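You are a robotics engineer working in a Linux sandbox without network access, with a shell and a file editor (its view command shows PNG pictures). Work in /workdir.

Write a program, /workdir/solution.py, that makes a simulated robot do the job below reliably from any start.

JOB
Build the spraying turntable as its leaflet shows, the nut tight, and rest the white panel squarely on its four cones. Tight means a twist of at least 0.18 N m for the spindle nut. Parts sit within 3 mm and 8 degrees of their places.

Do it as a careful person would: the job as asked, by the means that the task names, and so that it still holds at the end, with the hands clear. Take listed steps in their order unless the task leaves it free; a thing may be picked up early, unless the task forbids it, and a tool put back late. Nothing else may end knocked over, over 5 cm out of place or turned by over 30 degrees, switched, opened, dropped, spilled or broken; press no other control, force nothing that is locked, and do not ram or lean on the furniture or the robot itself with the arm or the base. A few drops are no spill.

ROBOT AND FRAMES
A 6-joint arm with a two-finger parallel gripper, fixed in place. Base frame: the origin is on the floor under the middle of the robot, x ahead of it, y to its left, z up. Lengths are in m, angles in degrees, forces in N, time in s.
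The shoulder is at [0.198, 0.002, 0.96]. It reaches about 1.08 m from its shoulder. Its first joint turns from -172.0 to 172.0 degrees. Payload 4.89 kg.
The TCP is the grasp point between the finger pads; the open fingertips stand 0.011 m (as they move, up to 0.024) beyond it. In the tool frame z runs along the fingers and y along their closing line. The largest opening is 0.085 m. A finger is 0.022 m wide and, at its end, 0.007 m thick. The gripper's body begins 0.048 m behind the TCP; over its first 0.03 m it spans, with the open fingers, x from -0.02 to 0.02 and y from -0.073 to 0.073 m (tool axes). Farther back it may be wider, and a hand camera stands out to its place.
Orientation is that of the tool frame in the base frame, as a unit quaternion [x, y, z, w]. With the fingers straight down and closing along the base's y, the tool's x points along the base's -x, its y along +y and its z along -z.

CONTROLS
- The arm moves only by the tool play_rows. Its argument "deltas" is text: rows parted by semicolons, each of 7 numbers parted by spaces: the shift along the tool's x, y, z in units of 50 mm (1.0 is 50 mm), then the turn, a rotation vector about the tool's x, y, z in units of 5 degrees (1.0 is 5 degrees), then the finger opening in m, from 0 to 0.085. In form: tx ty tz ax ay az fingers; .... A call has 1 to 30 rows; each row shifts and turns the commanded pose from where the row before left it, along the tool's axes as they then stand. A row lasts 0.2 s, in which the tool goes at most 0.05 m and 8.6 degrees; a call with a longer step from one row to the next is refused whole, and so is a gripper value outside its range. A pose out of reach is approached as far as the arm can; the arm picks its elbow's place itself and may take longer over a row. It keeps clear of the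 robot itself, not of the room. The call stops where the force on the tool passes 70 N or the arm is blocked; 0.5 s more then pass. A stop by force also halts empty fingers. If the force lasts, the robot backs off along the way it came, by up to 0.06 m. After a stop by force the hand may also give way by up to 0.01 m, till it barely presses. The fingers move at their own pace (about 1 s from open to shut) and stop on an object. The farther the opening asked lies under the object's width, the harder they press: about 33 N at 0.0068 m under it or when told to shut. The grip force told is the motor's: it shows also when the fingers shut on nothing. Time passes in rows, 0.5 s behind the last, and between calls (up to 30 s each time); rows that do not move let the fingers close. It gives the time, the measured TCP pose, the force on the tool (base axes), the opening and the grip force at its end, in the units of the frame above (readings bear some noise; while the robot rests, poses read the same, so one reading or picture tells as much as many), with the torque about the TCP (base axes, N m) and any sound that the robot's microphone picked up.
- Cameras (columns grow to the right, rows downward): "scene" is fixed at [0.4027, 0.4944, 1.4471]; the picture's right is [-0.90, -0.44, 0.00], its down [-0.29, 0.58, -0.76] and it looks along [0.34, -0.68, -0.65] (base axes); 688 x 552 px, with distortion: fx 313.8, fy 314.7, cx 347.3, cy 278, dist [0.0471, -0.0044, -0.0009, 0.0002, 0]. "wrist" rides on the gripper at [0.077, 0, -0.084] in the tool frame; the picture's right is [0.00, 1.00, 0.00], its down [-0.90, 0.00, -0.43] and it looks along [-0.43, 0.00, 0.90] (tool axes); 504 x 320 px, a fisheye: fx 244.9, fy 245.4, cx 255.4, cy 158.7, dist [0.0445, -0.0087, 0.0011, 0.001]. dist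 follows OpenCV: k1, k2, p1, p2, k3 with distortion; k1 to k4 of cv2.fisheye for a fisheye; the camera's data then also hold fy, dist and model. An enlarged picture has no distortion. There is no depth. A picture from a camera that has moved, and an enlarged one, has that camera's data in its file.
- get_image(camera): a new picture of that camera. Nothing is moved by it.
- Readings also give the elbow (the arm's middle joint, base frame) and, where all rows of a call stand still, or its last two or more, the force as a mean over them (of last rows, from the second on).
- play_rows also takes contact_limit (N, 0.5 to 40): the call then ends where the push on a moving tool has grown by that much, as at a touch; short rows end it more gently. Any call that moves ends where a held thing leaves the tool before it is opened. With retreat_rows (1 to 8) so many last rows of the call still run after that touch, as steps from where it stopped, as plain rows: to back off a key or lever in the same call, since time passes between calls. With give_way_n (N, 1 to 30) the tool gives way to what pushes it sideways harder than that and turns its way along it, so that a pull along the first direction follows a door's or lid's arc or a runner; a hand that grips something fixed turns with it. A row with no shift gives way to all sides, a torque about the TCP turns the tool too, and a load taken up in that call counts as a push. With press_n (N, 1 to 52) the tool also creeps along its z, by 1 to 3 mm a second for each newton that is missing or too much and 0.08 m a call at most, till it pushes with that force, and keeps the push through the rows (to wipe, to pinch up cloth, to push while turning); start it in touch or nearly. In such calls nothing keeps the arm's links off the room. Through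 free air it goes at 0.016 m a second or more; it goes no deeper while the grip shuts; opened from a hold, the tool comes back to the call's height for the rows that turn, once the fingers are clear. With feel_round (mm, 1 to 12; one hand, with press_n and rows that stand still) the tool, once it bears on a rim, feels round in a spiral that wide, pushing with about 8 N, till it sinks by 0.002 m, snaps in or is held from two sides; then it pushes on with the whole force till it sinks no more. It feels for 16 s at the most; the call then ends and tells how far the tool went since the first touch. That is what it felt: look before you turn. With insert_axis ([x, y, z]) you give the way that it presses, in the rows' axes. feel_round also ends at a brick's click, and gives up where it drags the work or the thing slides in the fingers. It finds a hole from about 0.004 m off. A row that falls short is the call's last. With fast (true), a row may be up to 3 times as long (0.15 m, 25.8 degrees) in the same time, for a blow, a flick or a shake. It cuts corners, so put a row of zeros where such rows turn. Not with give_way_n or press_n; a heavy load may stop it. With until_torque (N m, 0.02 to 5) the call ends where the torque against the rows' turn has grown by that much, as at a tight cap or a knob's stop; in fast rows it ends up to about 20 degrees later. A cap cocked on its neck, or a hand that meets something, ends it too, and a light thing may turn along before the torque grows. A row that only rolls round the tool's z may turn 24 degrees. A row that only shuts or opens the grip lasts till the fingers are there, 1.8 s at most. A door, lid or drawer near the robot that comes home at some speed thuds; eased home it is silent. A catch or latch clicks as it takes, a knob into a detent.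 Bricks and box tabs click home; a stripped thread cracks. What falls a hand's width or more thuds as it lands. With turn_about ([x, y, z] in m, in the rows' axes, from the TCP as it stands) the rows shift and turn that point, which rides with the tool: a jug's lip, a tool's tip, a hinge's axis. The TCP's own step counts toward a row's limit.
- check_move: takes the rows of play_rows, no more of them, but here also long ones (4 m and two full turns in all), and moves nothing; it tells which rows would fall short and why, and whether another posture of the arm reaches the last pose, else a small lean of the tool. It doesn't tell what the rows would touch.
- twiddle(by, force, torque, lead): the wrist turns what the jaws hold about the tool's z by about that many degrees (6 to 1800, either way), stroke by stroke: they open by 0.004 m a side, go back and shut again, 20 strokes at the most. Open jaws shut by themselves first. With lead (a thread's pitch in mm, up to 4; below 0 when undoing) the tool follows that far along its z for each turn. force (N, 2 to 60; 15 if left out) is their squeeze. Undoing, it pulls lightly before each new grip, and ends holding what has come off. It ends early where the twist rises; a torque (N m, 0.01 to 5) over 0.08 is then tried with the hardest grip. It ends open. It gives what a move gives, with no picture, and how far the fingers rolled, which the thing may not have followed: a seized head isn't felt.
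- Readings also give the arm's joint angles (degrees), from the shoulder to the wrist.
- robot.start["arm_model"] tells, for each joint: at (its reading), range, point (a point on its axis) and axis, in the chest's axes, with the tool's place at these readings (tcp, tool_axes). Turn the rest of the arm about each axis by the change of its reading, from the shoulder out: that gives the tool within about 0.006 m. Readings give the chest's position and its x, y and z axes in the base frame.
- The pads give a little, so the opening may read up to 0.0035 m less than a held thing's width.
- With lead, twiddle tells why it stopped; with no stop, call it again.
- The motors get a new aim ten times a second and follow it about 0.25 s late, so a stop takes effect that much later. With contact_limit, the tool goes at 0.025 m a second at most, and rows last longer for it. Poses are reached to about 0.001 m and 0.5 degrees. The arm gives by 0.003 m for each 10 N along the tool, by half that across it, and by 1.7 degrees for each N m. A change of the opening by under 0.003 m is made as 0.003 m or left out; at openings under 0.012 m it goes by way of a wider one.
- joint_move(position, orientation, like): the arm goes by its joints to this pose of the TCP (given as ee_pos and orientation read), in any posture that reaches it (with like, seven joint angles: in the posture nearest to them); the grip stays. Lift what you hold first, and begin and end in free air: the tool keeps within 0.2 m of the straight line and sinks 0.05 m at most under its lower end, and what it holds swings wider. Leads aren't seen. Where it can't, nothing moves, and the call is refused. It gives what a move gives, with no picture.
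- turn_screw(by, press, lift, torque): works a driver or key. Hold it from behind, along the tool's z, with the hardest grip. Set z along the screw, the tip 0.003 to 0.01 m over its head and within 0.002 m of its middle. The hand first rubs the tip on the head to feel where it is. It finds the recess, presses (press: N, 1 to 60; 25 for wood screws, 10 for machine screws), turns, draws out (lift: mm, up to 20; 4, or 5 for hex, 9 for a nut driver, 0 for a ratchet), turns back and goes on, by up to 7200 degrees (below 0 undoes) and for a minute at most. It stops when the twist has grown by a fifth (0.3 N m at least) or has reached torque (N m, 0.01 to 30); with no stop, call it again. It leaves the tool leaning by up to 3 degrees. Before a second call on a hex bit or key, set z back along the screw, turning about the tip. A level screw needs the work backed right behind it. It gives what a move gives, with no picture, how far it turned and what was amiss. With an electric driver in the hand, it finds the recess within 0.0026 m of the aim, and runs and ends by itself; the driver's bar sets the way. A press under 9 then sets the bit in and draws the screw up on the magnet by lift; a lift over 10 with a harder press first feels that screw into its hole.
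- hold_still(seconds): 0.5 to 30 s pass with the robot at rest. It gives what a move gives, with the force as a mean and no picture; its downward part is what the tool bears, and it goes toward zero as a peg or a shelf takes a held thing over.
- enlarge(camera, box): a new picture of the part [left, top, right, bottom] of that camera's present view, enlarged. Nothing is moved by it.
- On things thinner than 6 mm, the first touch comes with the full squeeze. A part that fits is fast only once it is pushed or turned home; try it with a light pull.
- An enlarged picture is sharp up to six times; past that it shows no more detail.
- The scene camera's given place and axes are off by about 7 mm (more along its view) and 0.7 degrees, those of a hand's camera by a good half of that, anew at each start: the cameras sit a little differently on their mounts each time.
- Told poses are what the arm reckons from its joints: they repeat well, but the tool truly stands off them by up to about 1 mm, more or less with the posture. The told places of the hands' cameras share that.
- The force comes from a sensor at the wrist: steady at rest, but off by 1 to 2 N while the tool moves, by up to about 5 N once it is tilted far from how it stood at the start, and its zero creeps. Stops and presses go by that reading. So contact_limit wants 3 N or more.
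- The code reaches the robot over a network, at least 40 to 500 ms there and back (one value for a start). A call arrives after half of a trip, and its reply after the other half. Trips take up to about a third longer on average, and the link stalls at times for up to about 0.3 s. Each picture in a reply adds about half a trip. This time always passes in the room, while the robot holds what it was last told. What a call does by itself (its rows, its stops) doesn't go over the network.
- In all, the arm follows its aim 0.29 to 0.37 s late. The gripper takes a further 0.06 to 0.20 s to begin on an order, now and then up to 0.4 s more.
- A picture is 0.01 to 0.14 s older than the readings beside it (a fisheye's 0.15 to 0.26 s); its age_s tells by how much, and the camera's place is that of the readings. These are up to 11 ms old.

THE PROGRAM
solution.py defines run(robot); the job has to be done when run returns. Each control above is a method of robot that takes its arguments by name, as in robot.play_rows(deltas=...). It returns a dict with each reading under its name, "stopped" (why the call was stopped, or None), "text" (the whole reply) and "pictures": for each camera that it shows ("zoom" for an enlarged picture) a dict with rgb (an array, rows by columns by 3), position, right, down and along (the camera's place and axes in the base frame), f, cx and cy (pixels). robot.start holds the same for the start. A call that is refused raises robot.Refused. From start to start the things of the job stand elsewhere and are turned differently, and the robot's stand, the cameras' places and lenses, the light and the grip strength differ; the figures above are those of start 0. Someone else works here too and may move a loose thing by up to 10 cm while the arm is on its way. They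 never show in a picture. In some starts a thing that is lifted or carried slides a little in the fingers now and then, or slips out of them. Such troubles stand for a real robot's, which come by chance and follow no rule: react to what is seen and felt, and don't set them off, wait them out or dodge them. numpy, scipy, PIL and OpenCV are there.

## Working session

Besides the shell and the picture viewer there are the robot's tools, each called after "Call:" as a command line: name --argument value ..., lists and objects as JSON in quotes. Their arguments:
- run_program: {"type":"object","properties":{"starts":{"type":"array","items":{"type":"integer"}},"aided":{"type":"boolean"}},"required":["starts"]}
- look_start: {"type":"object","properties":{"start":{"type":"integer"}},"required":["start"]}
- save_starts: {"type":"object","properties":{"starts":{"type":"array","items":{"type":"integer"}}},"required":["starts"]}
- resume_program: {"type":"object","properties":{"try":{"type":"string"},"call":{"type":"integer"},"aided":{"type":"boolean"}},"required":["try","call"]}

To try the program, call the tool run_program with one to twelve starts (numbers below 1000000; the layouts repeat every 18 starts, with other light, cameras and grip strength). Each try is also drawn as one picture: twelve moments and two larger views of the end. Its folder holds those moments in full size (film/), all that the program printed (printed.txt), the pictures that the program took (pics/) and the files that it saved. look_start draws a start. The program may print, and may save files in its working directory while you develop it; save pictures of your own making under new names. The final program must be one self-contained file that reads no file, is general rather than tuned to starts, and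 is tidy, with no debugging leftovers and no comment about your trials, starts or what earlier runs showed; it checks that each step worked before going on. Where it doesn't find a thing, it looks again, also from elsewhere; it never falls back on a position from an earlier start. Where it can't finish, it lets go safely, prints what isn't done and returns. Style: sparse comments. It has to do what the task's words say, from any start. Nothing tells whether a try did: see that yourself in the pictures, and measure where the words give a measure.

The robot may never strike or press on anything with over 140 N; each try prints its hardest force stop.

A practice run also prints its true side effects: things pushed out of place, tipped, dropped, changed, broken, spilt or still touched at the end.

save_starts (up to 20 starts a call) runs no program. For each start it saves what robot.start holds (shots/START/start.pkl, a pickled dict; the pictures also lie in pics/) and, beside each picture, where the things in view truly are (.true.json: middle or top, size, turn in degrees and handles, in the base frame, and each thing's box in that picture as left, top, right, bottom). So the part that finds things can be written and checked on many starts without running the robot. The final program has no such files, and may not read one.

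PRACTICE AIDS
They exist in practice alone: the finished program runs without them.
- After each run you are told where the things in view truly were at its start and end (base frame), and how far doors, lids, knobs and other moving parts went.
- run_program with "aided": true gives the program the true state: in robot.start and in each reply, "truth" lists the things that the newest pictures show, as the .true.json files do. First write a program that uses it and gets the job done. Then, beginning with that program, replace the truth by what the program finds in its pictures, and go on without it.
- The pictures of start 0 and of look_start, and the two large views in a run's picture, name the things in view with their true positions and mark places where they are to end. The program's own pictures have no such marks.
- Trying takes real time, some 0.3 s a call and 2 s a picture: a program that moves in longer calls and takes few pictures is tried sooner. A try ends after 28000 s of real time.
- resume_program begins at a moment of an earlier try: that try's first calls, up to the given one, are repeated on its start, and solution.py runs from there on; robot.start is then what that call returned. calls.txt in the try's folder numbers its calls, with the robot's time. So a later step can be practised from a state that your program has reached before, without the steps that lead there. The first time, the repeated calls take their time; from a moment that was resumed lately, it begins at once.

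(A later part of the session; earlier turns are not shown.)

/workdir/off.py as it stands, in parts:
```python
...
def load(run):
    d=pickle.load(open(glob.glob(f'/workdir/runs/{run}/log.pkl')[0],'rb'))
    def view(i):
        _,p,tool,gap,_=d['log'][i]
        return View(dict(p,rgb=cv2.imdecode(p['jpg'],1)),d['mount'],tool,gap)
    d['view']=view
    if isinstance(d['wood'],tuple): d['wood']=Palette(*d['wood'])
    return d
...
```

Call:
run_program --starts '[57,58,59,60,61,62,63,64,65,66,67,68]'

```text
start 57: the program ran to its end; ended at 922 s after 537 calls; force stops 0; side effects: none; picture: runs/027_start57/film.png
truly, at the start (base frame, m): ball caster middle [0.49, -0.017, 0.761], turned -87.0 degrees; ball caster middle [0.551, -0.18, 0.761], turned -2.0 degrees; ball caster middle [0.642, -0.29, 0.761], turned -162.0 degrees; ball caster middle [0.654, -0.235, 0.761], turned 136.0 degrees; ball caster middle [0.546, -0.048, 0.761], turned 164.0 degrees; nylon bush middle [0.583, -0.239, 0.775], turned 99.0 degrees; platter middle [0.701, 0.093, 0.761], turned 0.0 degrees; retaining collar middle [0.566, 0.13, 0.753], turned -143.0 degrees; painting cone middle [0.531, -0.401, 0.774], turned -132.0 degrees; painting cone middle [0.511, -0.163, 0.774], turned 126.0 degrees; painting cone middle [0.757, -0.314, 0.774], turned -8.0 degrees; painting cone middle [0.63, -0.358, 0.774], turned 61.0 degrees; primed panel middle [0.747, -0.437, 0.756], turned 92.0 degrees; spindle nut middle [0.477, 0.215, 0.75], turned -105.0 degrees; turntable base middle [0.662, -0.097, 0.795], turned -90.0 degrees; turntable parts board middle [0.652, -0.097, 0.744], turned -90.0 degrees
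truly, at the end (base frame, m): platter middle [0.663, -0.097, 0.802], turned -90.0 degrees; retaining collar middle [0.662, -0.097, 0.821], turned -144.0 degrees; painting cone middle [0.642, -0.037, 0.824], turned -161.0 degrees; painting cone middle [0.683, -0.037, 0.824], turned 155.0 degrees; painting cone middle [0.682, -0.156, 0.824], turned -38.0 degrees; painting cone middle [0.642, -0.157, 0.824], turned 91.0 degrees; primed panel middle [0.663, -0.097, 0.856], turned 90.0 degrees; turntable base middle [0.662, -0.097, 0.795], turned -90.0 degrees; turntable parts board middle [0.652, -0.097, 0.744], turned -90.0 degrees; turntable leaflet middle [0.927, -0.097, 0.873], turned -90.0 degrees
The turntable is built.

start 58: the program ran to its end; ended at 757 s after 519 calls; force stops 0; side effects: none; picture: runs/027_start58/film.png
truly, at the start (base frame, m): ball caster middle [0.641, -0.365, 0.761], turned 123.0 degrees; ball caster middle [0.718, -0.335, 0.761], turned -59.0 degrees; ball caster middle [0.599, -0.234, 0.761], turned 58.0 degrees; ball caster middle [0.628, 0.018, 0.761], turned 45.0 degrees; ball caster middle [0.597, -0.191, 0.761], turned -113.0 degrees; nylon bush middle [0.54, 0.044, 0.775], turned 58.0 degrees; platter middle [0.696, 0.201, 0.761], turned -107.0 degrees; retaining collar middle [0.542, -0.027, 0.753], turned 175.0 degrees; painting cone middle [0.587, -0.084, 0.774], turned -10.0 degrees; painting cone middle [0.715, -0.453, 0.774], turned -3.0 degrees; painting cone middle [0.699, -0.214, 0.774], turned 63.0 degrees; painting cone middle [0.717, -0.262, 0.774], turned -52.0 degrees; primed panel middle [0.807, -0.327, 0.756], turned -87.0 degrees; spindle nut middle [0.543, -0.104, 0.756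], turned 97.0 degrees
truly, at the end (base frame, m): platter middle [0.712, -0.097, 0.802], turned -90.0 degrees; painting cone middle [0.732, -0.037, 0.824], turned 21.0 degrees; painting cone middle [0.691, -0.037, 0.824], turned -33.0 degrees; painting cone middle [0.693, -0.157, 0.824], turned -21.0 degrees; primed panel middle [0.713, -0.097, 0.856], turned -90.0 degrees; turntable base middle [0.712, -0.097, 0.795], turned -90.0 degrees; turntable parts board middle [0.702, -0.097, 0.744], turned -90.0 degrees; turntable leaflet middle [0.981, -0.071, 0.873], turned -90.0 degrees
The turntable is built.

start 59: the program ran to its end; ended at 754 s after 521 calls; force stops 0; side effects: none; picture: runs/027_start59/film.png
truly, at the start (base frame, m): ball caster middle [0.603, -0.052, 0.761], turned 140.0 degrees; ball caster middle [0.604, -0.37, 0.761], turned -17.0 degrees; ball caster middle [0.65, -0.019, 0.761], turned -56.0 degrees; ball caster middle [0.717, -0.345, 0.761], turned 31.0 degrees; ball caster middle [0.647, -0.115, 0.761], turned -31.0 degrees; nylon bush middle [0.615, 0.314, 0.775], turned 171.0 degrees; platter middle [0.792, 0.203, 0.761], turned -90.0 degrees; retaining collar middle [0.62, 0.183, 0.753], turned 68.0 degrees; painting cone middle [0.68, -0.251, 0.774], turned -82.0 degrees; painting cone middle [0.668, -0.168, 0.774], turned -99.0 degrees; painting cone middle [0.687, -0.298, 0.774], turned -177.0 degrees; painting cone middle [0.783, -0.349, 0.774], turned -80.0 degrees; primed panel middle [0.857, -0.277, 0.756], turned -87.0 degrees; spindle nut middle [0.668, 0.074, 0.756], turned -122.0 degrees
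truly, at the end (base frame, m): platter middle [0.762, -0.047, 0.802], turned -90.0 degrees; retaining collar middle [0.762, -0.047, 0.821], turned 72.0 degrees; painting cone middle [0.782, 0.012, 0.824], turned -11.0 degrees; painting cone middle [0.782, -0.107, 0.824], turned -139.0 degrees; painting cone middle [0.743, -0.107, 0.824], turned -147.0 degrees; painting cone middle [0.742, 0.013, 0.824], turned -109.0 degrees; primed panel middle [0.761, -0.047, 0.856], turned -90.0 degrees; spindle nut middle [0.762, -0.047, 0.832], turned -140.0 degrees; turntable base middle [0.762, -0.047, 0.795], turned -90.0 degrees; turntable parts board middle [0.752, -0.047, 0.744], turned -90.0 degrees; turntable leaflet middle [1.027, -0.047, 0.873], turned -90.0 degrees
The turntable is built.

start 60: the program ran to its end; ended at 852 s after 564 calls; force stops 0; side effects: none; picture: runs/027_start60/film.png
truly, at the start (base frame, m): ball caster middle [0.567, -0.319, 0.761], turned -15.0 degrees; ball caster middle [0.744, -0.478, 0.761], turned -12.0 degrees; ball caster middle [0.679, -0.506, 0.761], turned 7.0 degrees; ball caster middle [0.585, -0.502, 0.761], turned 114.0 degrees; ball caster middle [0.634, -0.507, 0.761], turned -69.0 degrees; nylon bush middle [0.567, -0.048, 0.775], turned 61.0 degrees; platter middle [0.752, 0.013, 0.761], turned -170.0 degrees; retaining collar middle [0.553, -0.154, 0.753], turned -158.0 degrees; painting cone middle [0.794, -0.543, 0.774], turned -93.0 degrees; painting cone middle [0.658, -0.346, 0.774], turned 60.0 degrees; painting cone middle [0.552, -0.557, 0.774], turned 68.0 degrees; painting cone middle [0.729, -0.419, 0.774], turned -172.0 degrees; primed panel middle [0.807, -0.427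, 0.756], turned -87.0 degrees; spindle nut middle [0.567, 0.131, 0.756], turned -36.0 degrees
truly, at the end (base frame, m): platter middle [0.712, -0.197, 0.802], turned -91.0 degrees; retaining collar middle [0.712, -0.197, 0.821], turned -158.0 degrees; painting cone middle [0.693, -0.136, 0.824], turned -64.0 degrees; painting cone middle [0.733, -0.137, 0.824], turned 79.0 degrees; painting cone middle [0.691, -0.256, 0.824], turned 98.0 degrees; painting cone middle [0.731, -0.257, 0.824], turned 158.0 degrees; primed panel middle [0.712, -0.197, 0.856], turned 89.0 degrees; turntable base middle [0.712, -0.197, 0.795], turned -90.0 degrees; turntable parts board middle [0.702, -0.197, 0.744], turned -90.0 degrees; turntable leaflet middle [0.981, -0.225, 0.873], turned -91.0 degrees
The turntable is built.

start 61: the program ran to its end; ended at 1328 s after 847 calls; force stops 0; side effects: none; picture: runs/027_start61/film.png
truly, at the start (base frame, m): ball caster middle [0.558, -0.35, 0.761], turned 41.0 degrees; ball caster middle [0.636, -0.268, 0.761], turned -137.0 degrees; ball caster middle [0.549, -0.455, 0.761], turned -148.0 degrees; ball caster middle [0.647, -0.507, 0.761], turned 153.0 degrees; ball caster middle [0.62, -0.436, 0.761], turned -157.0 degrees; nylon bush middle [0.705, -0.018, 0.775], turned -135.0 degrees; platter middle [0.773, 0.182, 0.761], turned -83.0 degrees; retaining collar middle [0.6, -0.127, 0.753], turned 177.0 degrees; painting cone middle [0.759, -0.494, 0.774], turned 124.0 degrees; painting cone middle [0.6, -0.505, 0.774], turned -70.0 degrees; painting cone middle [0.585, -0.241, 0.774], turned 42.0 degrees; painting cone middle [0.652, -0.345, 0.774], turned 98.0 degrees; primed panel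 middle [0.807, -0.377, 0.756], turned -87.0 degrees; spindle nut middle [0.55, 0.178, 0.756], turned 50.0 degrees; turntable base middle [0.712, -0.147, 0.795], turned -90.0 degrees; turntable parts board middle [0.702, -0.147, 0.744], turned -90.0 degrees
truly, at the end (base frame, m): platter middle [0.712, -0.147, 0.802], turned -90.0 degrees; painting cone middle [0.692, -0.087, 0.824], turned 94.0 degrees; painting cone middle [0.692, -0.206, 0.824], turned -48.0 degrees; painting cone middle [0.732, -0.087, 0.824], turned 71.0 degrees; primed panel middle [0.712, -0.146, 0.856], turned 90.0 degrees; turntable base middle [0.712, -0.147, 0.795], turned -90.0 degrees; turntable parts board middle [0.702, -0.147, 0.744], turned -90.0 degrees; turntable leaflet middle [0.985, -0.153, 0.873], turned -91.0 degrees
Looking again: the caster slipped out.
Looking again: the cone slipped out.
Looking again: the panel slipped out.
Looking again: the panel is no longer there.
Looking again: the panel slipped out.
The turntable is built.

start 62: the program ran to its end; ended at 1085 s after 744 calls; force stops 0; side effects: none; picture: runs/027_start62/film.png
truly, at the start (base frame, m): ball caster middle [0.578, -0.333, 0.761], turned 12.0 degrees; ball caster middle [0.742, -0.601, 0.761], turned -3.0 degrees; ball caster middle [0.629, -0.428, 0.761], turned 98.0 degrees; ball caster middle [0.639, -0.603, 0.761], turned 81.0 degrees; ball caster middle [0.808, -0.611, 0.761], turned -10.0 degrees; nylon bush middle [0.585, -0.168, 0.775], turned -26.0 degrees; platter middle [0.604, 0.097, 0.761], turned -171.0 degrees; retaining collar middle [0.778, -0.133, 0.753], turned -5.0 degrees; painting cone middle [0.587, -0.249, 0.774], turned -27.0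 degrees; painting cone middle [0.68, -0.542, 0.774], turned -54.0 degrees; painting cone middle [0.675, -0.415, 0.774], turned -15.0 degrees; painting cone middle [0.71, -0.366, 0.774], turned 30.0 degrees; primed panel middle [0.807, -0.477, 0.756], turned -87.0 degrees; spindle nut middle [0.619, -0.095, 0.756], turned 168.0 degrees
truly, at the end (base frame, m): platter middle [0.712, -0.247, 0.802], turned -94.0 degrees; retaining collar middle [0.712, -0.247, 0.821], turned -45.0 degrees; painting cone middle [0.727, -0.308, 0.824], turned -61.0 degrees; painting cone middle [0.687, -0.305, 0.824], turned -28.0 degrees; painting cone middle [0.696, -0.185, 0.824], turned -49.0 degrees; primed panel middle [0.712, -0.247, 0.856], turned 85.0 degrees; turntable base middle [0.712, -0.247, 0.795], turned -90.0 degrees; turntable parts board middle [0.702, -0.247, 0.744], turned -90.0 degrees; turntable leaflet middle [0.982, -0.306, 0.873], turned -91.0 degrees
Looking again: the caster slipped out.
Looking again: the caster slipped out.
The turntable is built.

start 63: the program ran to its end; ended at 903 s after 603 calls; force stops 0; side effects: none; picture: runs/027_start63/film.png
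truly, at the start (base frame, m): ball caster middle [0.541, -0.027, 0.761], turned -67.0 degrees; ball caster middle [0.628, -0.341, 0.761], turned 72.0 degrees; ball caster middle [0.496, -0.464, 0.761], turned 8.0 degrees; ball caster middle [0.588, -0.4, 0.761], turned -147.0 degrees; ball caster middle [0.558, -0.331, 0.761], turned -96.0 degrees; nylon bush middle [0.444, -0.201, 0.775], turned -72.0 degrees; platter middle [0.651, 0.156, 0.761], turned -98.0 degrees; retaining collar middle [0.6, -0.003, 0.753], turned -138.0 degrees; painting cone middle [0.486, -0.113, 0.774], turned 168.0 degrees; painting cone middle [0.709, -0.334, 0.774], turned 90.0 degrees; painting cone middle [0.453, -0.251, 0.774], turned 73.0 degrees; painting cone middle [0.477, -0.366, 0.774], turned 28.0 degrees; primed panel middle [0.713, -0.443, 0.756], turned 111.0 degrees; spindle nut middle [0.43, 0.005, 0.751], turned 106.0 degrees
truly, at the end (base frame, m): platter middle [0.613, -0.147, 0.802], turned -89.0 degrees; painting cone middle [0.631, -0.086, 0.824], turned -162.0 degrees; painting cone middle [0.593, -0.207, 0.824], turned 40.0 degrees; painting cone middle [0.592, -0.087, 0.824], turned -2.0 degrees; primed panel middle [0.613, -0.147, 0.856], turned 91.0 degrees; turntable base middle [0.612, -0.147, 0.795], turned -90.0 degrees; turntable parts board middle [0.602, -0.147, 0.744], turned -90.0 degrees; turntable leaflet middle [0.883, -0.154, 0.873], turned -90.0 degrees
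Looking again: the caster was missed.
The turntable is built.

start 64: the program ran to its end; ended at 917 s after 565 calls; force stops 0; side effects: none; picture: runs/027_start64/film.png
truly, at the start (base frame, m): ball caster middle [0.482, -0.132, 0.761], turned 10.0 degrees; ball caster middle [0.598, -0.207, 0.761], turned 94.0 degrees; ball caster middle [0.581, -0.254, 0.761], turned -145.0 degrees; ball caster middle [0.551, -0.435, 0.761], turned 25.0 degrees; ball caster middle [0.6, -0.305, 0.761], turned -120.0 degrees; nylon bush middle [0.443, -0.043, 0.775], turned 112.0 degrees; platter middle [0.642, 0.153, 0.761], turned -90.0 degrees; retaining collar middle [0.434, 0.045, 0.751], turned 157.0 degrees; painting cone middle [0.499, -0.258, 0.774], turned -28.0 degrees; painting cone middle [0.49, -0.421, 0.774], turned -90.0 degrees; painting cone middle [0.445, -0.398, 0.774], turned -20.0 degrees; painting cone middle [0.465, -0.178, 0.774], turned 125.0 degrees; primed panel middle [0.697, -0.367, 0.756], turned 88.0 degrees; spindle nut middle [0.593, 0.028, 0.756], turned 11.0 degrees; turntable base middle [0.612, -0.097, 0.795], turned -90.0 degrees; turntable parts board middle [0.602, -0.097, 0.744], turned -90.0 degrees
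truly, at the end (base frame, m): platter middle [0.612, -0.097, 0.802], turned -89.0 degrees; painting cone middle [0.631, -0.037, 0.824], turned 2.0 degrees; painting cone middle [0.591, -0.037, 0.824], turned -119.0 degrees; painting cone middle [0.592, -0.158, 0.824], turned 10.0 degrees; primed panel middle [0.613, -0.097, 0.856], turned -89.0 degrees; turntable base middle [0.612, -0.097, 0.795], turned -90.0 degrees; turntable parts board middle [0.602, -0.097, 0.744], turned -90.0 degrees; turntable leaflet middle [0.877, -0.097, 0.873], turned -90.0 degrees
The turntable is built.

start 65: the program ran to its end; ended at 888 s after 526 calls; force stops 0; side effects: none; picture: runs/027_start65/film.png
truly, at the start (base frame, m): ball caster middle [0.5, -0.26, 0.761], turned -113.0 degrees; ball caster middle [0.515, -0.085, 0.761], turned -123.0 degrees; ball caster middle [0.677, -0.4, 0.761], turned 28.0 degrees; ball caster middle [0.62, -0.302, 0.761], turned -73.0 degrees; ball caster middle [0.56, -0.421, 0.761], turned 155.0 degrees; nylon bush middle [0.537, 0.033, 0.775], turned -90.0 degrees; platter middle [0.754, 0.23, 0.761], turned -4.0 degrees; retaining collar middle [0.512, 0.087, 0.753], turned 163.0 degrees; painting cone middle [0.526, -0.208, 0.774], turned -69.0 degrees; painting cone middle [0.732, -0.432, 0.774], turned 179.0 degrees; painting cone middle [0.493, -0.139, 0.774], turned 177.0 degrees; painting cone middle [0.657, -0.355, 0.774], turned -25.0 degrees; primed panel middle [0.765, -0.297, 0.756], turned -109.0 degrees; spindle nut middle [0.537, -0.019, 0.756], turned 71.0 degrees; turntable base middle [0.662, -0.097, 0.795], turned -90.0 degrees; turntable parts board middle [0.652, -0.097, 0.744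], turned -90.0 degrees
truly, at the end (base frame, m): platter middle [0.662, -0.097, 0.802], turned -90.0 degrees; retaining collar middle [0.662, -0.096, 0.821], turned 164.0 degrees; painting cone middle [0.682, -0.037, 0.824], turned -38.0 degrees; painting cone middle [0.641, -0.036, 0.824], turned 149.0 degrees; painting cone middle [0.642, -0.156, 0.824], turned 5.0 degrees; primed panel middle [0.662, -0.097, 0.856], turned 90.0 degrees; turntable base middle [0.662, -0.097, 0.795], turned -90.0 degrees; turntable parts board middle [0.652, -0.097, 0.744], turned -90.0 degrees; turntable leaflet middle [0.933, -0.106, 0.873], turned -89.0 degrees
The turntable is built.

start 66: the program ran to its end; ended at 931 s after 522 calls; force stops 0; side effects: none; picture: runs/027_start66/film.png
truly, at the start (base frame, m): ball caster middle [0.715, -0.075, 0.761], turned -76.0 degrees; ball caster middle [0.781, -0.353, 0.761], turned -40.0 degrees; ball caster middle [0.823, -0.321, 0.761], turned -174.0 degrees; ball caster middle [0.617, -0.118, 0.761], turned -17.0 degrees; ball caster middle [0.669, -0.311, 0.761], turned 1.0 degrees; nylon bush middle [0.721, -0.317, 0.775], turned -170.0 degrees; platter middle [0.789, 0.144, 0.761], turned -19.0 degrees; retaining collar middle [0.809, -0.07, 0.753], turned 8.0 degrees; painting cone middle [0.618, -0.194, 0.774], turned 27.0 degrees; painting cone middle [0.611, -0.302, 0.774], turned 79.0 degrees; painting cone middle [0.692, -0.542, 0.774], turned -81.0 degrees; painting cone middle [0.637, -0.55, 0.774], turned -174.0 degrees; primed panel middle [0.867, -0.471, 0.756], turned 104.0 degrees; spindle nut middle [0.591, -0.052, 0.756], turned -146.0 degrees; turntable base middle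 [0.762, -0.197, 0.795], turned -90.0 degrees; turntable parts board middle [0.752, -0.197, 0.744], turned -90.0 degrees
truly, at the end (base frame, m): platter middle [0.762, -0.196, 0.802], turned -89.0 degrees; retaining collar middle [0.762, -0.197, 0.821], turned -42.0 degrees; painting cone middle [0.782, -0.256, 0.824], turned -3.0 degrees; painting cone middle [0.782, -0.136, 0.824], turned 110.0 degrees; painting cone middle [0.742, -0.256, 0.824], turned -50.0 degrees; painting cone middle [0.741, -0.136, 0.824], turned 157.0 degrees; primed panel middle [0.762, -0.196, 0.856], turned 91.0 degrees; spindle nut middle [0.762, -0.197, 0.832], turned -167.0 degrees; turntable base middle [0.762, -0.197, 0.795], turned -90.0 degrees; turntable parts board middle [0.752, -0.197, 0.744], turned -90.0 degrees; turntable leaflet middle [1.032, -0.221, 0.873], turned -89.0 degrees
The turntable is built.

start 67: the program ran to its end; ended at 777 s after 530 calls; force stops 0; side effects: none; picture: runs/027_start67/film.png
truly, at the start (base frame, m): ball caster middle [0.549, -0.412, 0.761], turned 127.0 degrees; ball caster middle [0.641, -0.596, 0.761], turned 177.0 degrees; ball caster middle [0.483, -0.281, 0.761], turned 48.0 degrees; ball caster middle [0.477, -0.487, 0.761], turned -64.0 degrees; ball caster middle [0.506, -0.605, 0.761], turned -128.0 degrees; nylon bush middle [0.455, -0.136, 0.775], turned -121.0 degrees; platter middle [0.627, 0.043, 0.761], turned -108.0 degrees; retaining collar middle [0.675, -0.116, 0.753], turned -45.0 degrees; painting cone middle [0.531, -0.499, 0.774], turned -18.0 degrees; painting cone middle [0.699, -0.362, 0.774], turned -89.0 degrees; painting cone middle [0.66, -0.362, 0.774], turned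 -125.0 degrees; painting cone middle [0.611, -0.44, 0.774], turned -21.0 degrees; primed panel middle [0.707, -0.477, 0.756], turned -87.0 degrees; spindle nut middle [0.449, 0.064, 0.756], turned 6.0 degrees
truly, at the end (base frame, m): platter middle [0.612, -0.247, 0.802], turned -89.0 degrees; painting cone middle [0.591, -0.187, 0.824], turned -47.0 degrees; painting cone middle [0.631, -0.187, 0.824], turned -45.0 degrees; painting cone middle [0.592, -0.307, 0.824], turned 10.0 degrees; primed panel middle [0.612, -0.247, 0.856], turned -89.0 degrees; turntable base middle [0.612, -0.247, 0.795], turned -90.0 degrees; turntable parts board middle [0.602, -0.247, 0.744], turned -90.0 degrees; turntable leaflet middle [0.885, -0.262, 0.873], turned -90.0 degrees
The turntable is built.

start 68: the program ran to its end; ended at 790 s after 570 calls; force stops 0; side effects: none; picture: runs/027_start68/film.png
truly, at the start (base frame, m): ball caster middle [0.529, -0.47, 0.761], turned 62.0 degrees; ball caster middle [0.656, -0.502, 0.761], turned 33.0 degrees; ball caster middle [0.5, -0.321, 0.761], turned -148.0 degrees; ball caster middle [0.481, -0.173, 0.761], turned -61.0 degrees; ball caster middle [0.446, -0.351, 0.761], turned 121.0 degrees; nylon bush middle [0.653, 0.037, 0.775], turned -82.0 degrees; platter middle [0.663, 0.192, 0.761], turned 165.0 degrees; retaining collar middle [0.468, -0.121, 0.753], turned 37.0 degrees; painting cone middle [0.578, -0.289, 0.774], turned 28.0 degrees; painting cone middle [0.46, -0.237, 0.774], turned 154.0 degrees; painting cone middle [0.592, -0.338, 0.774], turned -19.0 degrees; painting cone middle [0.53, -0.411, 0.774], turned 84.0 degrees; primed panel middle [0.672, -0.336, 0.756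], turned 71.0 degrees; spindle nut middle [0.517, 0.194, 0.756], turned 3.0 degrees
truly, at the end (base frame, m): platter middle [0.612, -0.146, 0.802], turned 90.0 degrees; painting cone middle [0.632, -0.086, 0.824], turned -3.0 degrees; painting cone middle [0.592, -0.206, 0.824], turned 10.0 degrees; painting cone middle [0.592, -0.086, 0.824], turned 54.0 degrees; primed panel middle [0.612, -0.147, 0.856], turned 90.0 degrees; turntable base middle [0.612, -0.147, 0.795], turned -90.0 degrees; turntable parts board middle [0.602, -0.147, 0.744], turned -90.0 degrees; turntable leaflet middle [0.878, -0.144, 0.873], turned -90.0 degrees
Looking again: the caster slipped out.
The turntable is built.
```

```bash
cd /workdir && ls runs/027_start61 && ls runs/027_start61/film && cat runs/027_start61/printed.txt && head -c 1500 runs/027_start61/calls.txt && for s in 57 58 59 60 61 62 63 64 65 66 67 68; do echo "== $s"; grep -i twiddle runs/027_start$s/calls.txt | cut -c1-300; done
```

```text
calls.txt
film
film.png
pics
printed.txt
solution.py
00_0s.png
01_40s.png
02_84s.png
03_121s.png
04_169s.png
05_274s.png
06_437s.png
07_604s.png
08_817s.png
09_956s.png
10_1179s.png
11_1328s.png
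Looking again: the caster slipped out.
Looking again: the cone slipped out.
Looking again: the panel slipped out.
Looking again: the panel is no longer there.
Looking again: the panel slipped out.
The turntable is built.
1 1.5 s play_rows
2 4.0 s play_rows
3 5.2 s hold_still
4 5.4 s get_image
5 8.5 s play_rows
6 9.7 s hold_still
7 9.9 s get_image
8 11.3 s play_rows
9 12.6 s hold_still
10 12.8 s enlarge
11 14.8 s play_rows
12 16.0 s hold_still
13 16.2 s enlarge
14 21.1 s play_rows
15 22.3 s hold_still
16 22.6 s enlarge
17 27.6 s play_rows
18 28.8 s hold_still
19 29.0 s enlarge
20 34.1 s play_rows
21 35.4 s hold_still
22 35.6 s enlarge
23 39.6 s play_rows
24 40.9 s hold_still
25 41.1 s enlarge
26 42.4 s play_rows
27 45.3 s play_rows
28 46.5 s hold_still
29 46.7 s get_image
30 48.7 s enlarge
31 49.2 s enlarge
32 49.7 s enlarge
33 50.4 s enlarge
34 53.7 s play_rows
35 55.0 s hold_still
36 55.2 s get_image
37 56.9 s enlarge
38 57.7 s enlarge
39 58.2 s enlarge
40 58.7 s enlarge
41 61.9 s play_rows
42 63.1 s hold_still
43 63.3 s get_image
44 65.4 s enlarge
45 66.1 s enlarge
46 67.0 s enlarge
47 67.7 s enlarge
48 68.8 s check_move
49 70.5 s play_rows
50 73.1 s play_rows
51 74.3 s hold_still
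52 74.5 s enlarge
53 75.4 s check_move
54 76.8 s play_rows
55 78.0 s hold_still
56 78.3 s enlarge
57 79.5 s play_rows
58 80.7 s hold_still
59 83.2 s play_rows
60 84.4 s hold_still
61 85.6 s play_rows
62 86.8 s hold_still
63 88.2 s play_rows
64 88.4 s enlarge
65 88.9 s check_move
66 90.3 s play_rows
67 92.7 s play_rows
68 94.0 s hold_still
69 94.2 s enlarge
70 95.8 s play_rows
71 97.0 s hold_still
72 98.1 s play_rows
73 99.3 s hold_still
74 100.9 s play_rows
75 102.2 s play_rows
76 103.2 s play_rows
77 104.4 s hold== 57
353 589.1 s twiddle
354 653.2 s twiddle
355 688.7 s twiddle
== 58
337 448.0 s twiddle
338 511.6 s twiddle
339 546.8 s twiddle
== 59
339 450.9 s twiddle
340 514.0 s twiddle
341 548.8 s twiddle
== 60
352 508.2 s twiddle
353 571.6 s twiddle
354 606.2 s twiddle
== 61
455 712.4 s twiddle
456 776.0 s twiddle
457 810.6 s twiddle
== 62
561 783.6 s twiddle
562 845.9 s twiddle
563 879.0 s twiddle
== 63
421 594.0 s twiddle
422 658.4 s twiddle
423 693.3 s twiddle
== 64
382 592.7 s twiddle
383 657.7 s twiddle
384 694.0 s twiddle
== 65
343 541.0 s twiddle
344 603.3 s twiddle
345 637.4 s twiddle
== 66
340 565.3 s twiddle
341 629.8 s twiddle
342 664.7 s twiddle
== 67
348 459.9 s twiddle
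349 525.3 s twiddle
350 560.7 s twiddle
== 68
380 481.7 s twiddle
381 544.0 s twiddle
382 578.7 s twiddle
```

View /workdir/runs/027_start61/film.png

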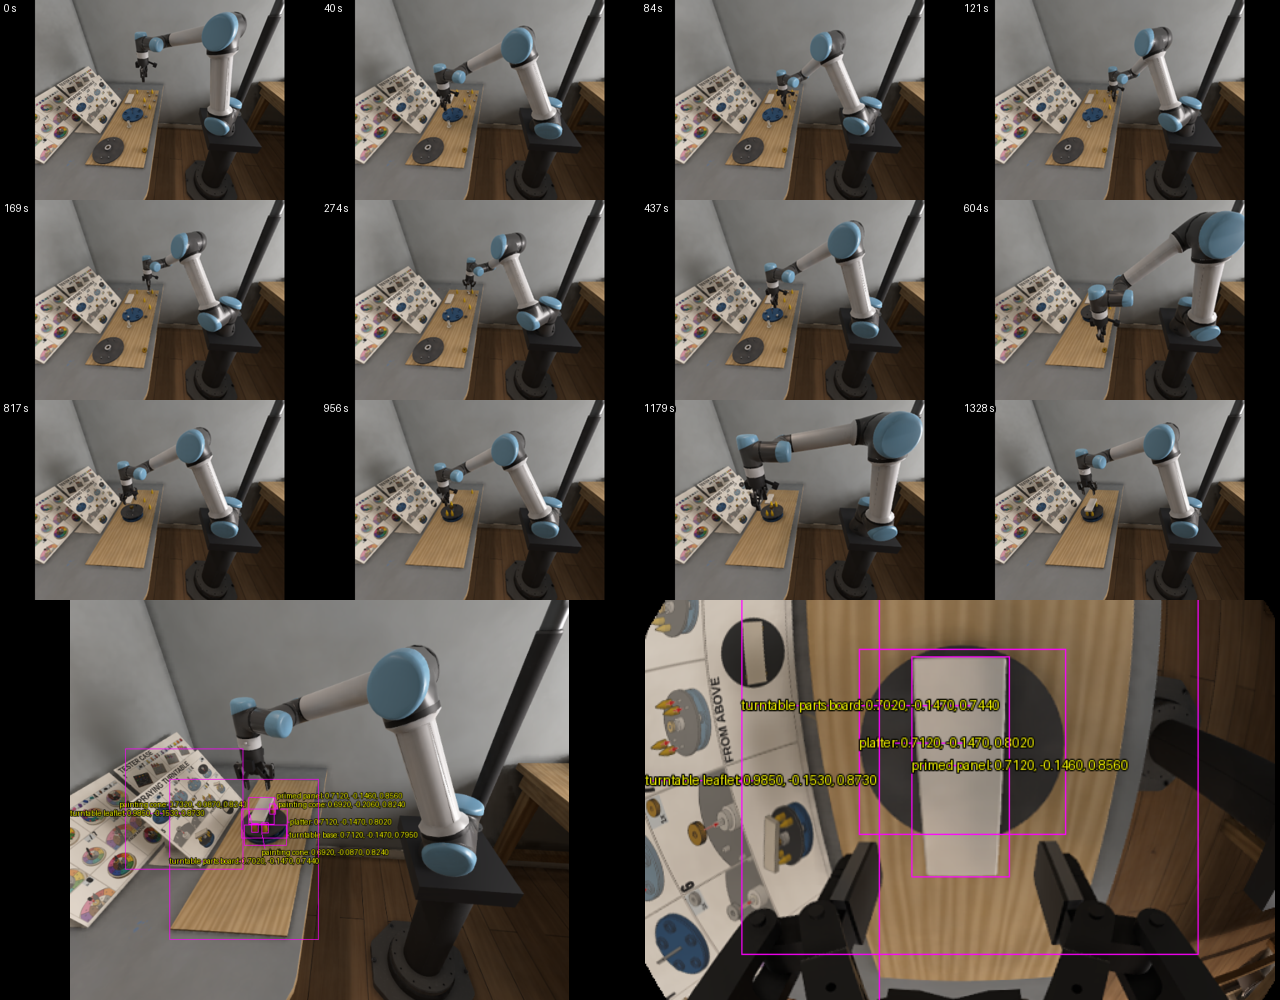

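```bash
cd /workdir && ls runs/027_start62/pics | wc -l && ls runs/027_start62/pics | tail -n 20 && cat mont.py && python3 - <<'E'
import json,glob
f=sorted(glob.glob('runs/027_start62/pics/*.json'))
print(f[-1], open(f[-1]).read()[:700])
E
```

```text
318
742_zoom.json
742_zoom.png
750_zoom.json
750_zoom.png
754_zoom.json
754_zoom.png
763_zoom.json
763_zoom.png
768_zoom.json
768_zoom.png
774_zoom.json
774_zoom.png
778_zoom.json
778_zoom.png
786_zoom.json
786_zoom.png
791_zoom.json
791_zoom.png
800_zoom.json
800_zoom.png
import sys, cv2, numpy as np
def mont(files, out, cols=3, w=None):
    ims=[cv2.imread(f) if isinstance(f,str) else f for f in files]
    if w: ims=[cv2.resize(i,(w,int(i.shape[0]*w/i.shape[1])),interpolation=cv2.INTER_AREA if i.shape[1]>w else cv2.INTER_CUBIC) for i in ims]
    H=max(i.shape[0] for i in ims); W=max(i.shape[1] for i in ims)
    rows=(len(ims)+cols-1)//cols
    M=np.zeros((rows*H,cols*W,3),np.uint8)
    for k,i in enumerate(ims):
        M[k//cols*H:k//cols*H+i.shape[0],k%cols*W:k%cols*W+i.shape[1]]=i
    cv2.imwrite(out,M)
if __name__=='__main__':
    mont(sys.argv[4:],sys.argv[1],int(sys.argv[2]),int(sys.argv[3]) or None)
runs/027_start62/pics/800_zoom.json {"position": [0.7052, -0.3243, 0.9756], "right": [-0.9968, 0.0801, -0.0], "down": [0.072, 0.8962, 0.4377], "along": [0.035, 0.4363, -0.8991], "f": 281.4, "cx": 254.8, "cy": 272.2, "age_s": 0.2}
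```

```bash
cd /workdir && cat > chk.py <<'E'
import json,glob,sys,cv2,numpy as np
BASES={57:(.662,-.097),58:(.712,-.097),59:(.762,-.047),60:(.712,-.197),61:(.712,-.147),62:(.712,-.247),63:(.612,-.147),64:(.612,-.097),65:(.662,-.097),66:(.762,-.197),67:(.612,-.247),68:(.612,-.147)}
rows=[]
for s,b in BASES.items():
    P=[]
    for f in sorted(glob.glob(f'runs/027_start{s}/pics/*_zoom.json'),key=lambda f:int(f.split('/')[-1].split('_')[0])):
        j=json.load(open(f)); im=cv2.imread(f[:-4]+'png'); P.append((f,j,im))
    def off(j,im,p):
        d=np.array(p)-j['position']; z=d@j['along']
        u=j['f']*(d@j['right'])/z+j['cx']; v=j['f']*(d@j['down'])/z+j['cy']
        return np.hypot(u-im.shape[1]/2,v-im.shape[0]/2)*z/j['f'], im.shape[1]*z/j['f']
    tiles=[]
    for k in range(5):
        a=np.radians(-90+72*k); p=[b[0]+.06*np.cos(a),b[1]+.06*np.sin(a),.749+.016+.0125]
        c=[i for i,(f,j,im) in enumerate(P) if off(j,im,p)[0]<.012 and off(j,im,p)[1]<.062]
        first=[i for i in c if i<len(P)*0.72]
        tiles.append(P[first[-1]][2] if first else np.zeros((9,9,3),np.uint8))
    c=[i for i,(f,j,im) in enumerate(P) if off(j,im,[*b,.832])[0]<.008 and off(j,im,[*b,.832])[1]<.075]
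    tiles.append(P[c[-1]][2])
    c=[i for i,(f,j,im) in enumerate(P[:-2]) if off(j,im,[*b,.802])[0]<.02 and .17<off(j,im,[*b,.802])[1]<.3 and j['position'][2]>.93]
    tiles.append(P[c[-1]][2]); tiles.append(P[-1][2])
    row=np.hstack([cv2.resize(t,(170,150),interpolation=cv2.INTER_AREA) for t in tiles])
    cv2.putText(row,str(s),(3,16),0,.6,(0,255,255),2); rows.append(row)
cv2.imwrite('chk_a.png',np.vstack(rows[:6])); cv2.imwrite('chk_b.png',np.vstack(rows[6:]))
E
python3 chk.py && for s in 57 58 59 60 61 62 63 64 65 66 67 68; do cmp solution.py runs/027_start$s/solution.py; done; echo compared
```

```text
compared
```

View /workdir/chk_a.png

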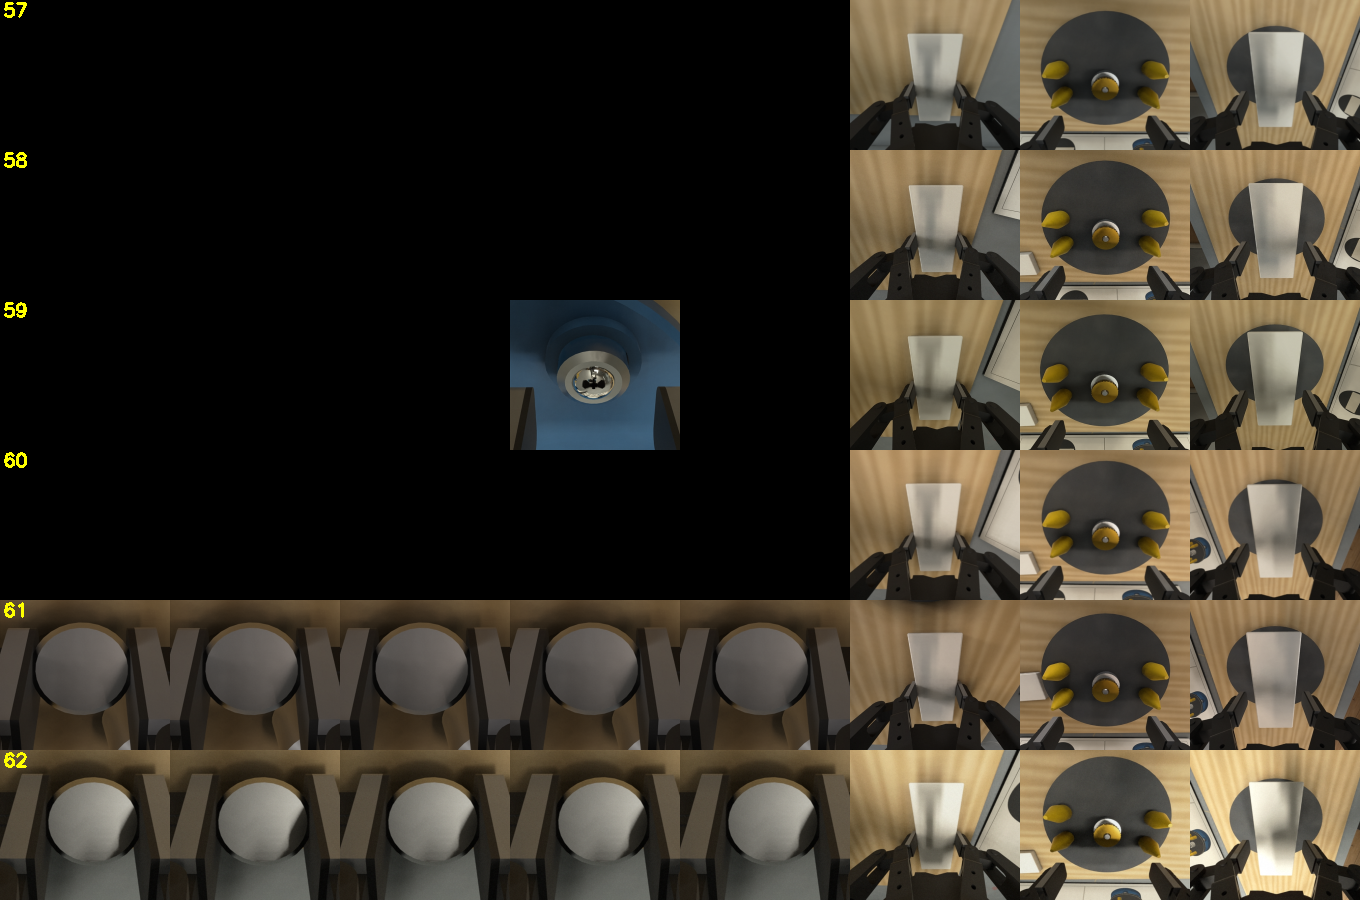

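View /workdir/chk_b.png

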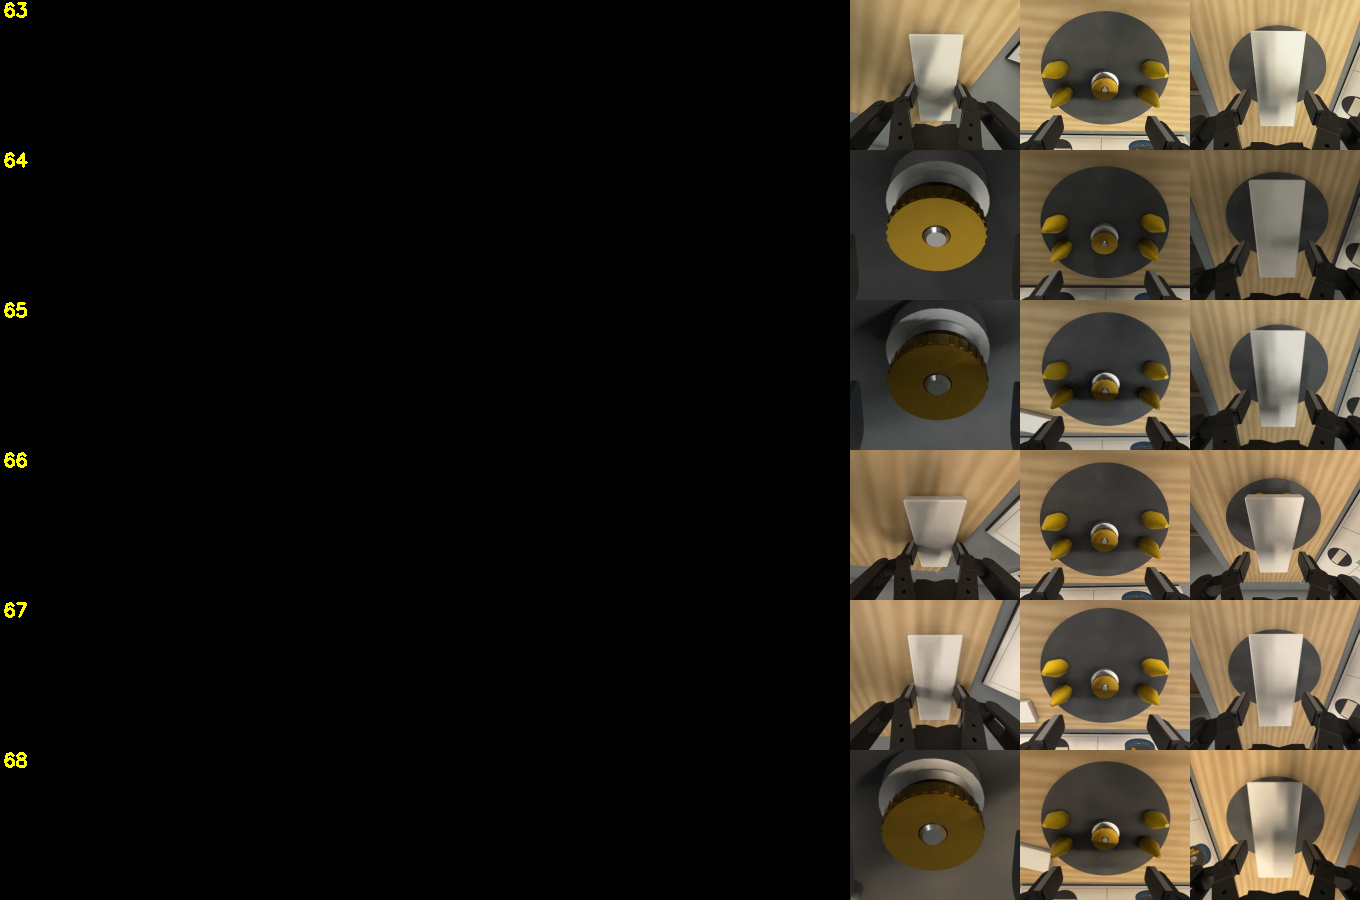

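```bash
cd /workdir && python3 - <<'E'
s=open('chk.py').read()
s=s.replace("        return np.hypot(u-im","        if z<.05: return 9,9\n        return np.hypot(u-im")
s=s.replace("off(j,im,p)[0]<.012 and off(j,im,p)[1]<.062]","off(j,im,p)[0]<.010 and off(j,im,p)[1]<.085 and j['position'][2]<.93]")
s=s.replace("first=[i for i in c if i<len(P)*0.72]","first=[i for i in c if im_blue(P[i][2])]")
s=s.replace("rows=[]","rows=[]\ndef im_blue(im):\n    m=im.astype(float); return (m[...,0]>1.3*m[...,2]+3).mean()>.1")
s=s.replace("tiles.append(P[c[-1]][2]); tiles.append(P[-1][2])","pass")
open('chk.py','w').write(s)
E
python3 chk.py && python3 -c "
import cv2,numpy as np
a=cv2.imread('chk_a.png');b=cv2.imread('chk_b.png');cv2.imwrite('chk.png',np.hstack([a,b]))"
```

```text
(no output)
```

View /workdir/chk.png

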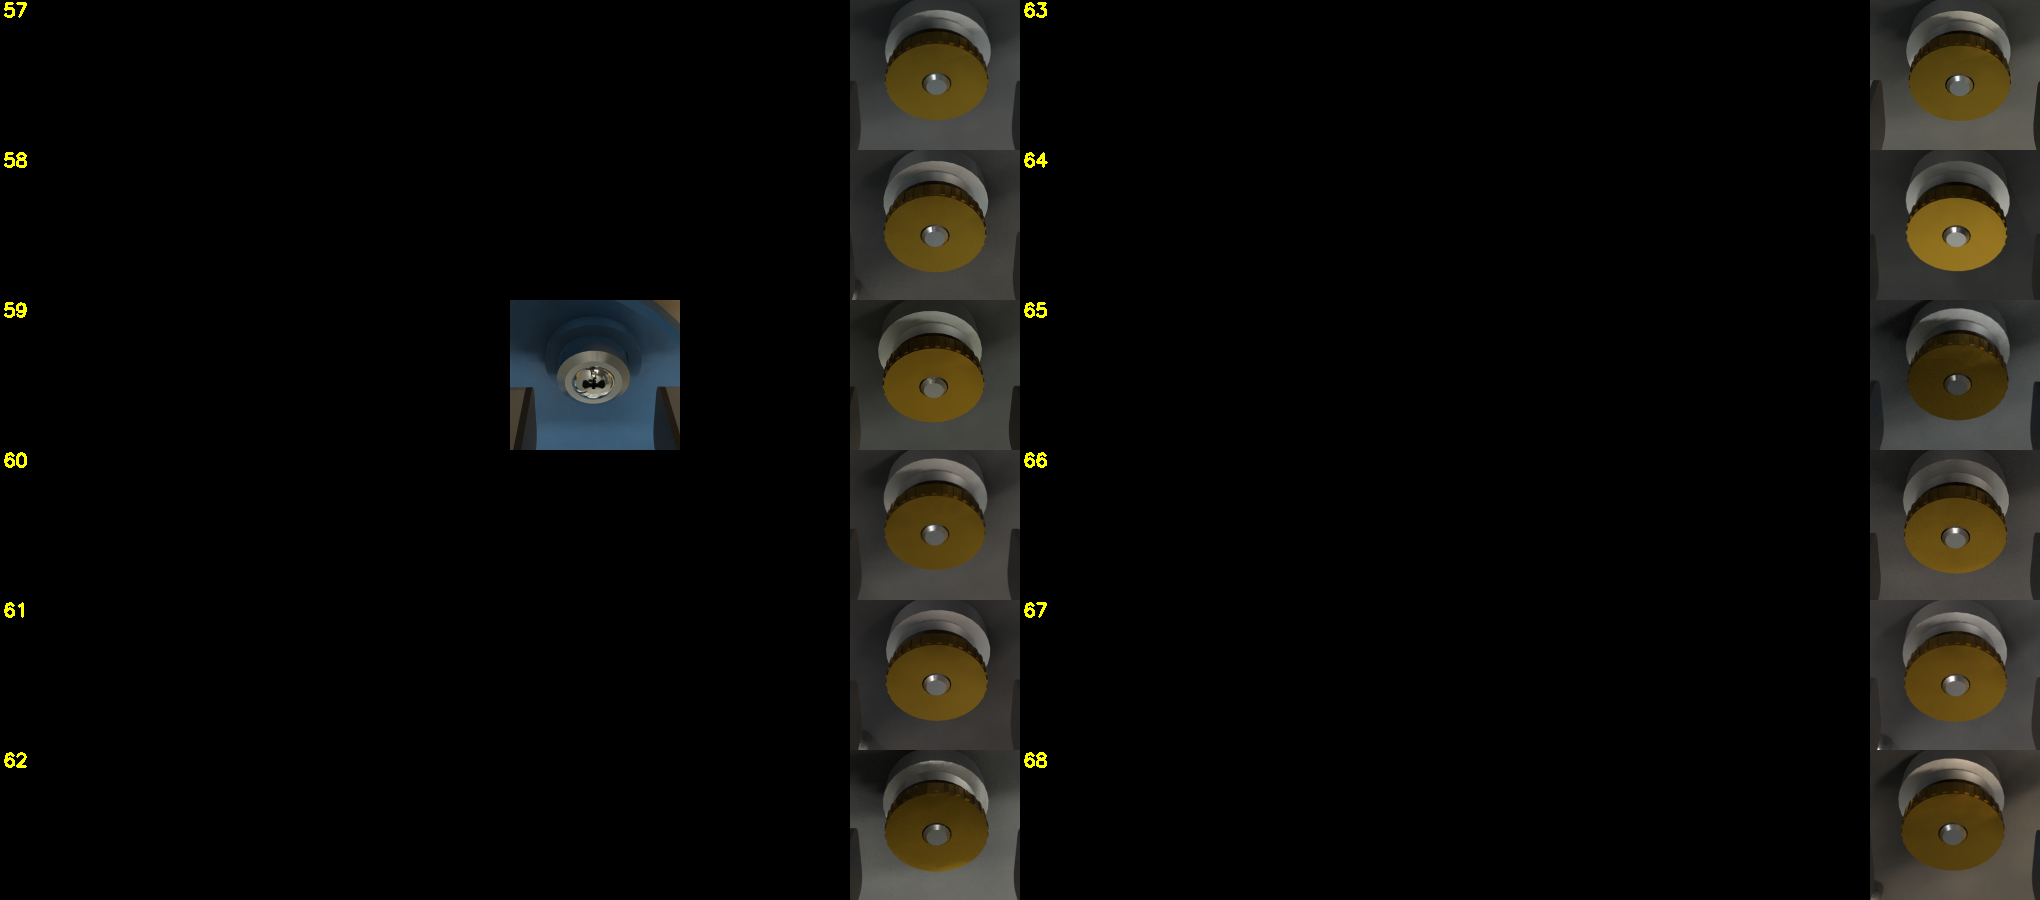

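```bash
cd /workdir && cat > chk2.py <<'E'
import json,glob,cv2,numpy as np
BASES={57:(.662,-.097),58:(.712,-.097),59:(.762,-.047),60:(.712,-.197),61:(.712,-.147),62:(.712,-.247),63:(.612,-.147),64:(.612,-.097),65:(.662,-.097),66:(.762,-.197),67:(.612,-.247),68:(.612,-.147)}
rows=[]
for s,b in BASES.items():
    found={}; bush=None
    for f in sorted(glob.glob(f'runs/027_start{s}/pics/*_zoom.json'),key=lambda f:int(f.split('/')[-1].split('_')[0])):
        j=json.load(open(f)); im=cv2.imread(f[:-4]+'png'); m=im.astype(float)
        if (m[...,0]>1.3*m[...,2]+3).mean()<.1: continue
        ray=np.array(j['along'])+np.array(j['right'])*(im.shape[1]/2-j['cx'])/j['f']+np.array(j['down'])*(im.shape[0]/2-j['cy'])/j['f']
        t=(.7775-j['position'][2])/ray[2]; p=np.array(j['position'])+t*ray; d=p[:2]-b
        w=im.shape[1]*t/j['f']
        if abs(np.hypot(*d)-.06)<.01 and w<.062 and j['position'][2]<.92:
            a=np.degrees(np.arctan2(d[1],d[0]))
            key=next((k for k in found if abs((k-a+180)%360-180)<20),round(a)); found[key]=im
        t=(.791-j['position'][2])/ray[2]; p=np.array(j['position'])+t*ray
        if np.hypot(*(p[:2]-b))<.012 and im.shape[1]*t/j['f']<.09: bush=im
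    print(s,sorted(found))
    tiles=[found[k] for k in sorted(found)][:5]; tiles+=[np.zeros((9,9,3),np.uint8)]*(5-len(tiles))
    tiles.append(bush if bush is not None else np.zeros((9,9,3),np.uint8))
    row=np.hstack([cv2.resize(t,(140,135),interpolation=cv2.INTER_AREA) for t in tiles])
    cv2.putText(row,str(s),(3,16),0,.6,(0,255,255),2); rows.append(row)
cv2.imwrite('chk.png',np.hstack([np.vstack(rows[:6]),np.vstack(rows[6:])]))
E
python3 chk2.py
```

```text
57 [-146, -73, 2, 75, 144]
58 [-141, -71, -1, 69, 144]
59 [-143, -65, 4, 69, 135]
60 [-142, -74, -3, 71, 147]
61 [-141, -73, -4, 70, 146]
62 [-148, -77, 1, 76, 146]
63 [-145, -73, 1, 73, 145]
64 [-140, -71, -2, 68, 143]
65 [-144, -76, -1, 73, 147]
66 [-144, -70, 1, 72, 142]
67 [-148, -71, 4, 76, 142]
68 [-142, -73, -3, 71, 146]
```

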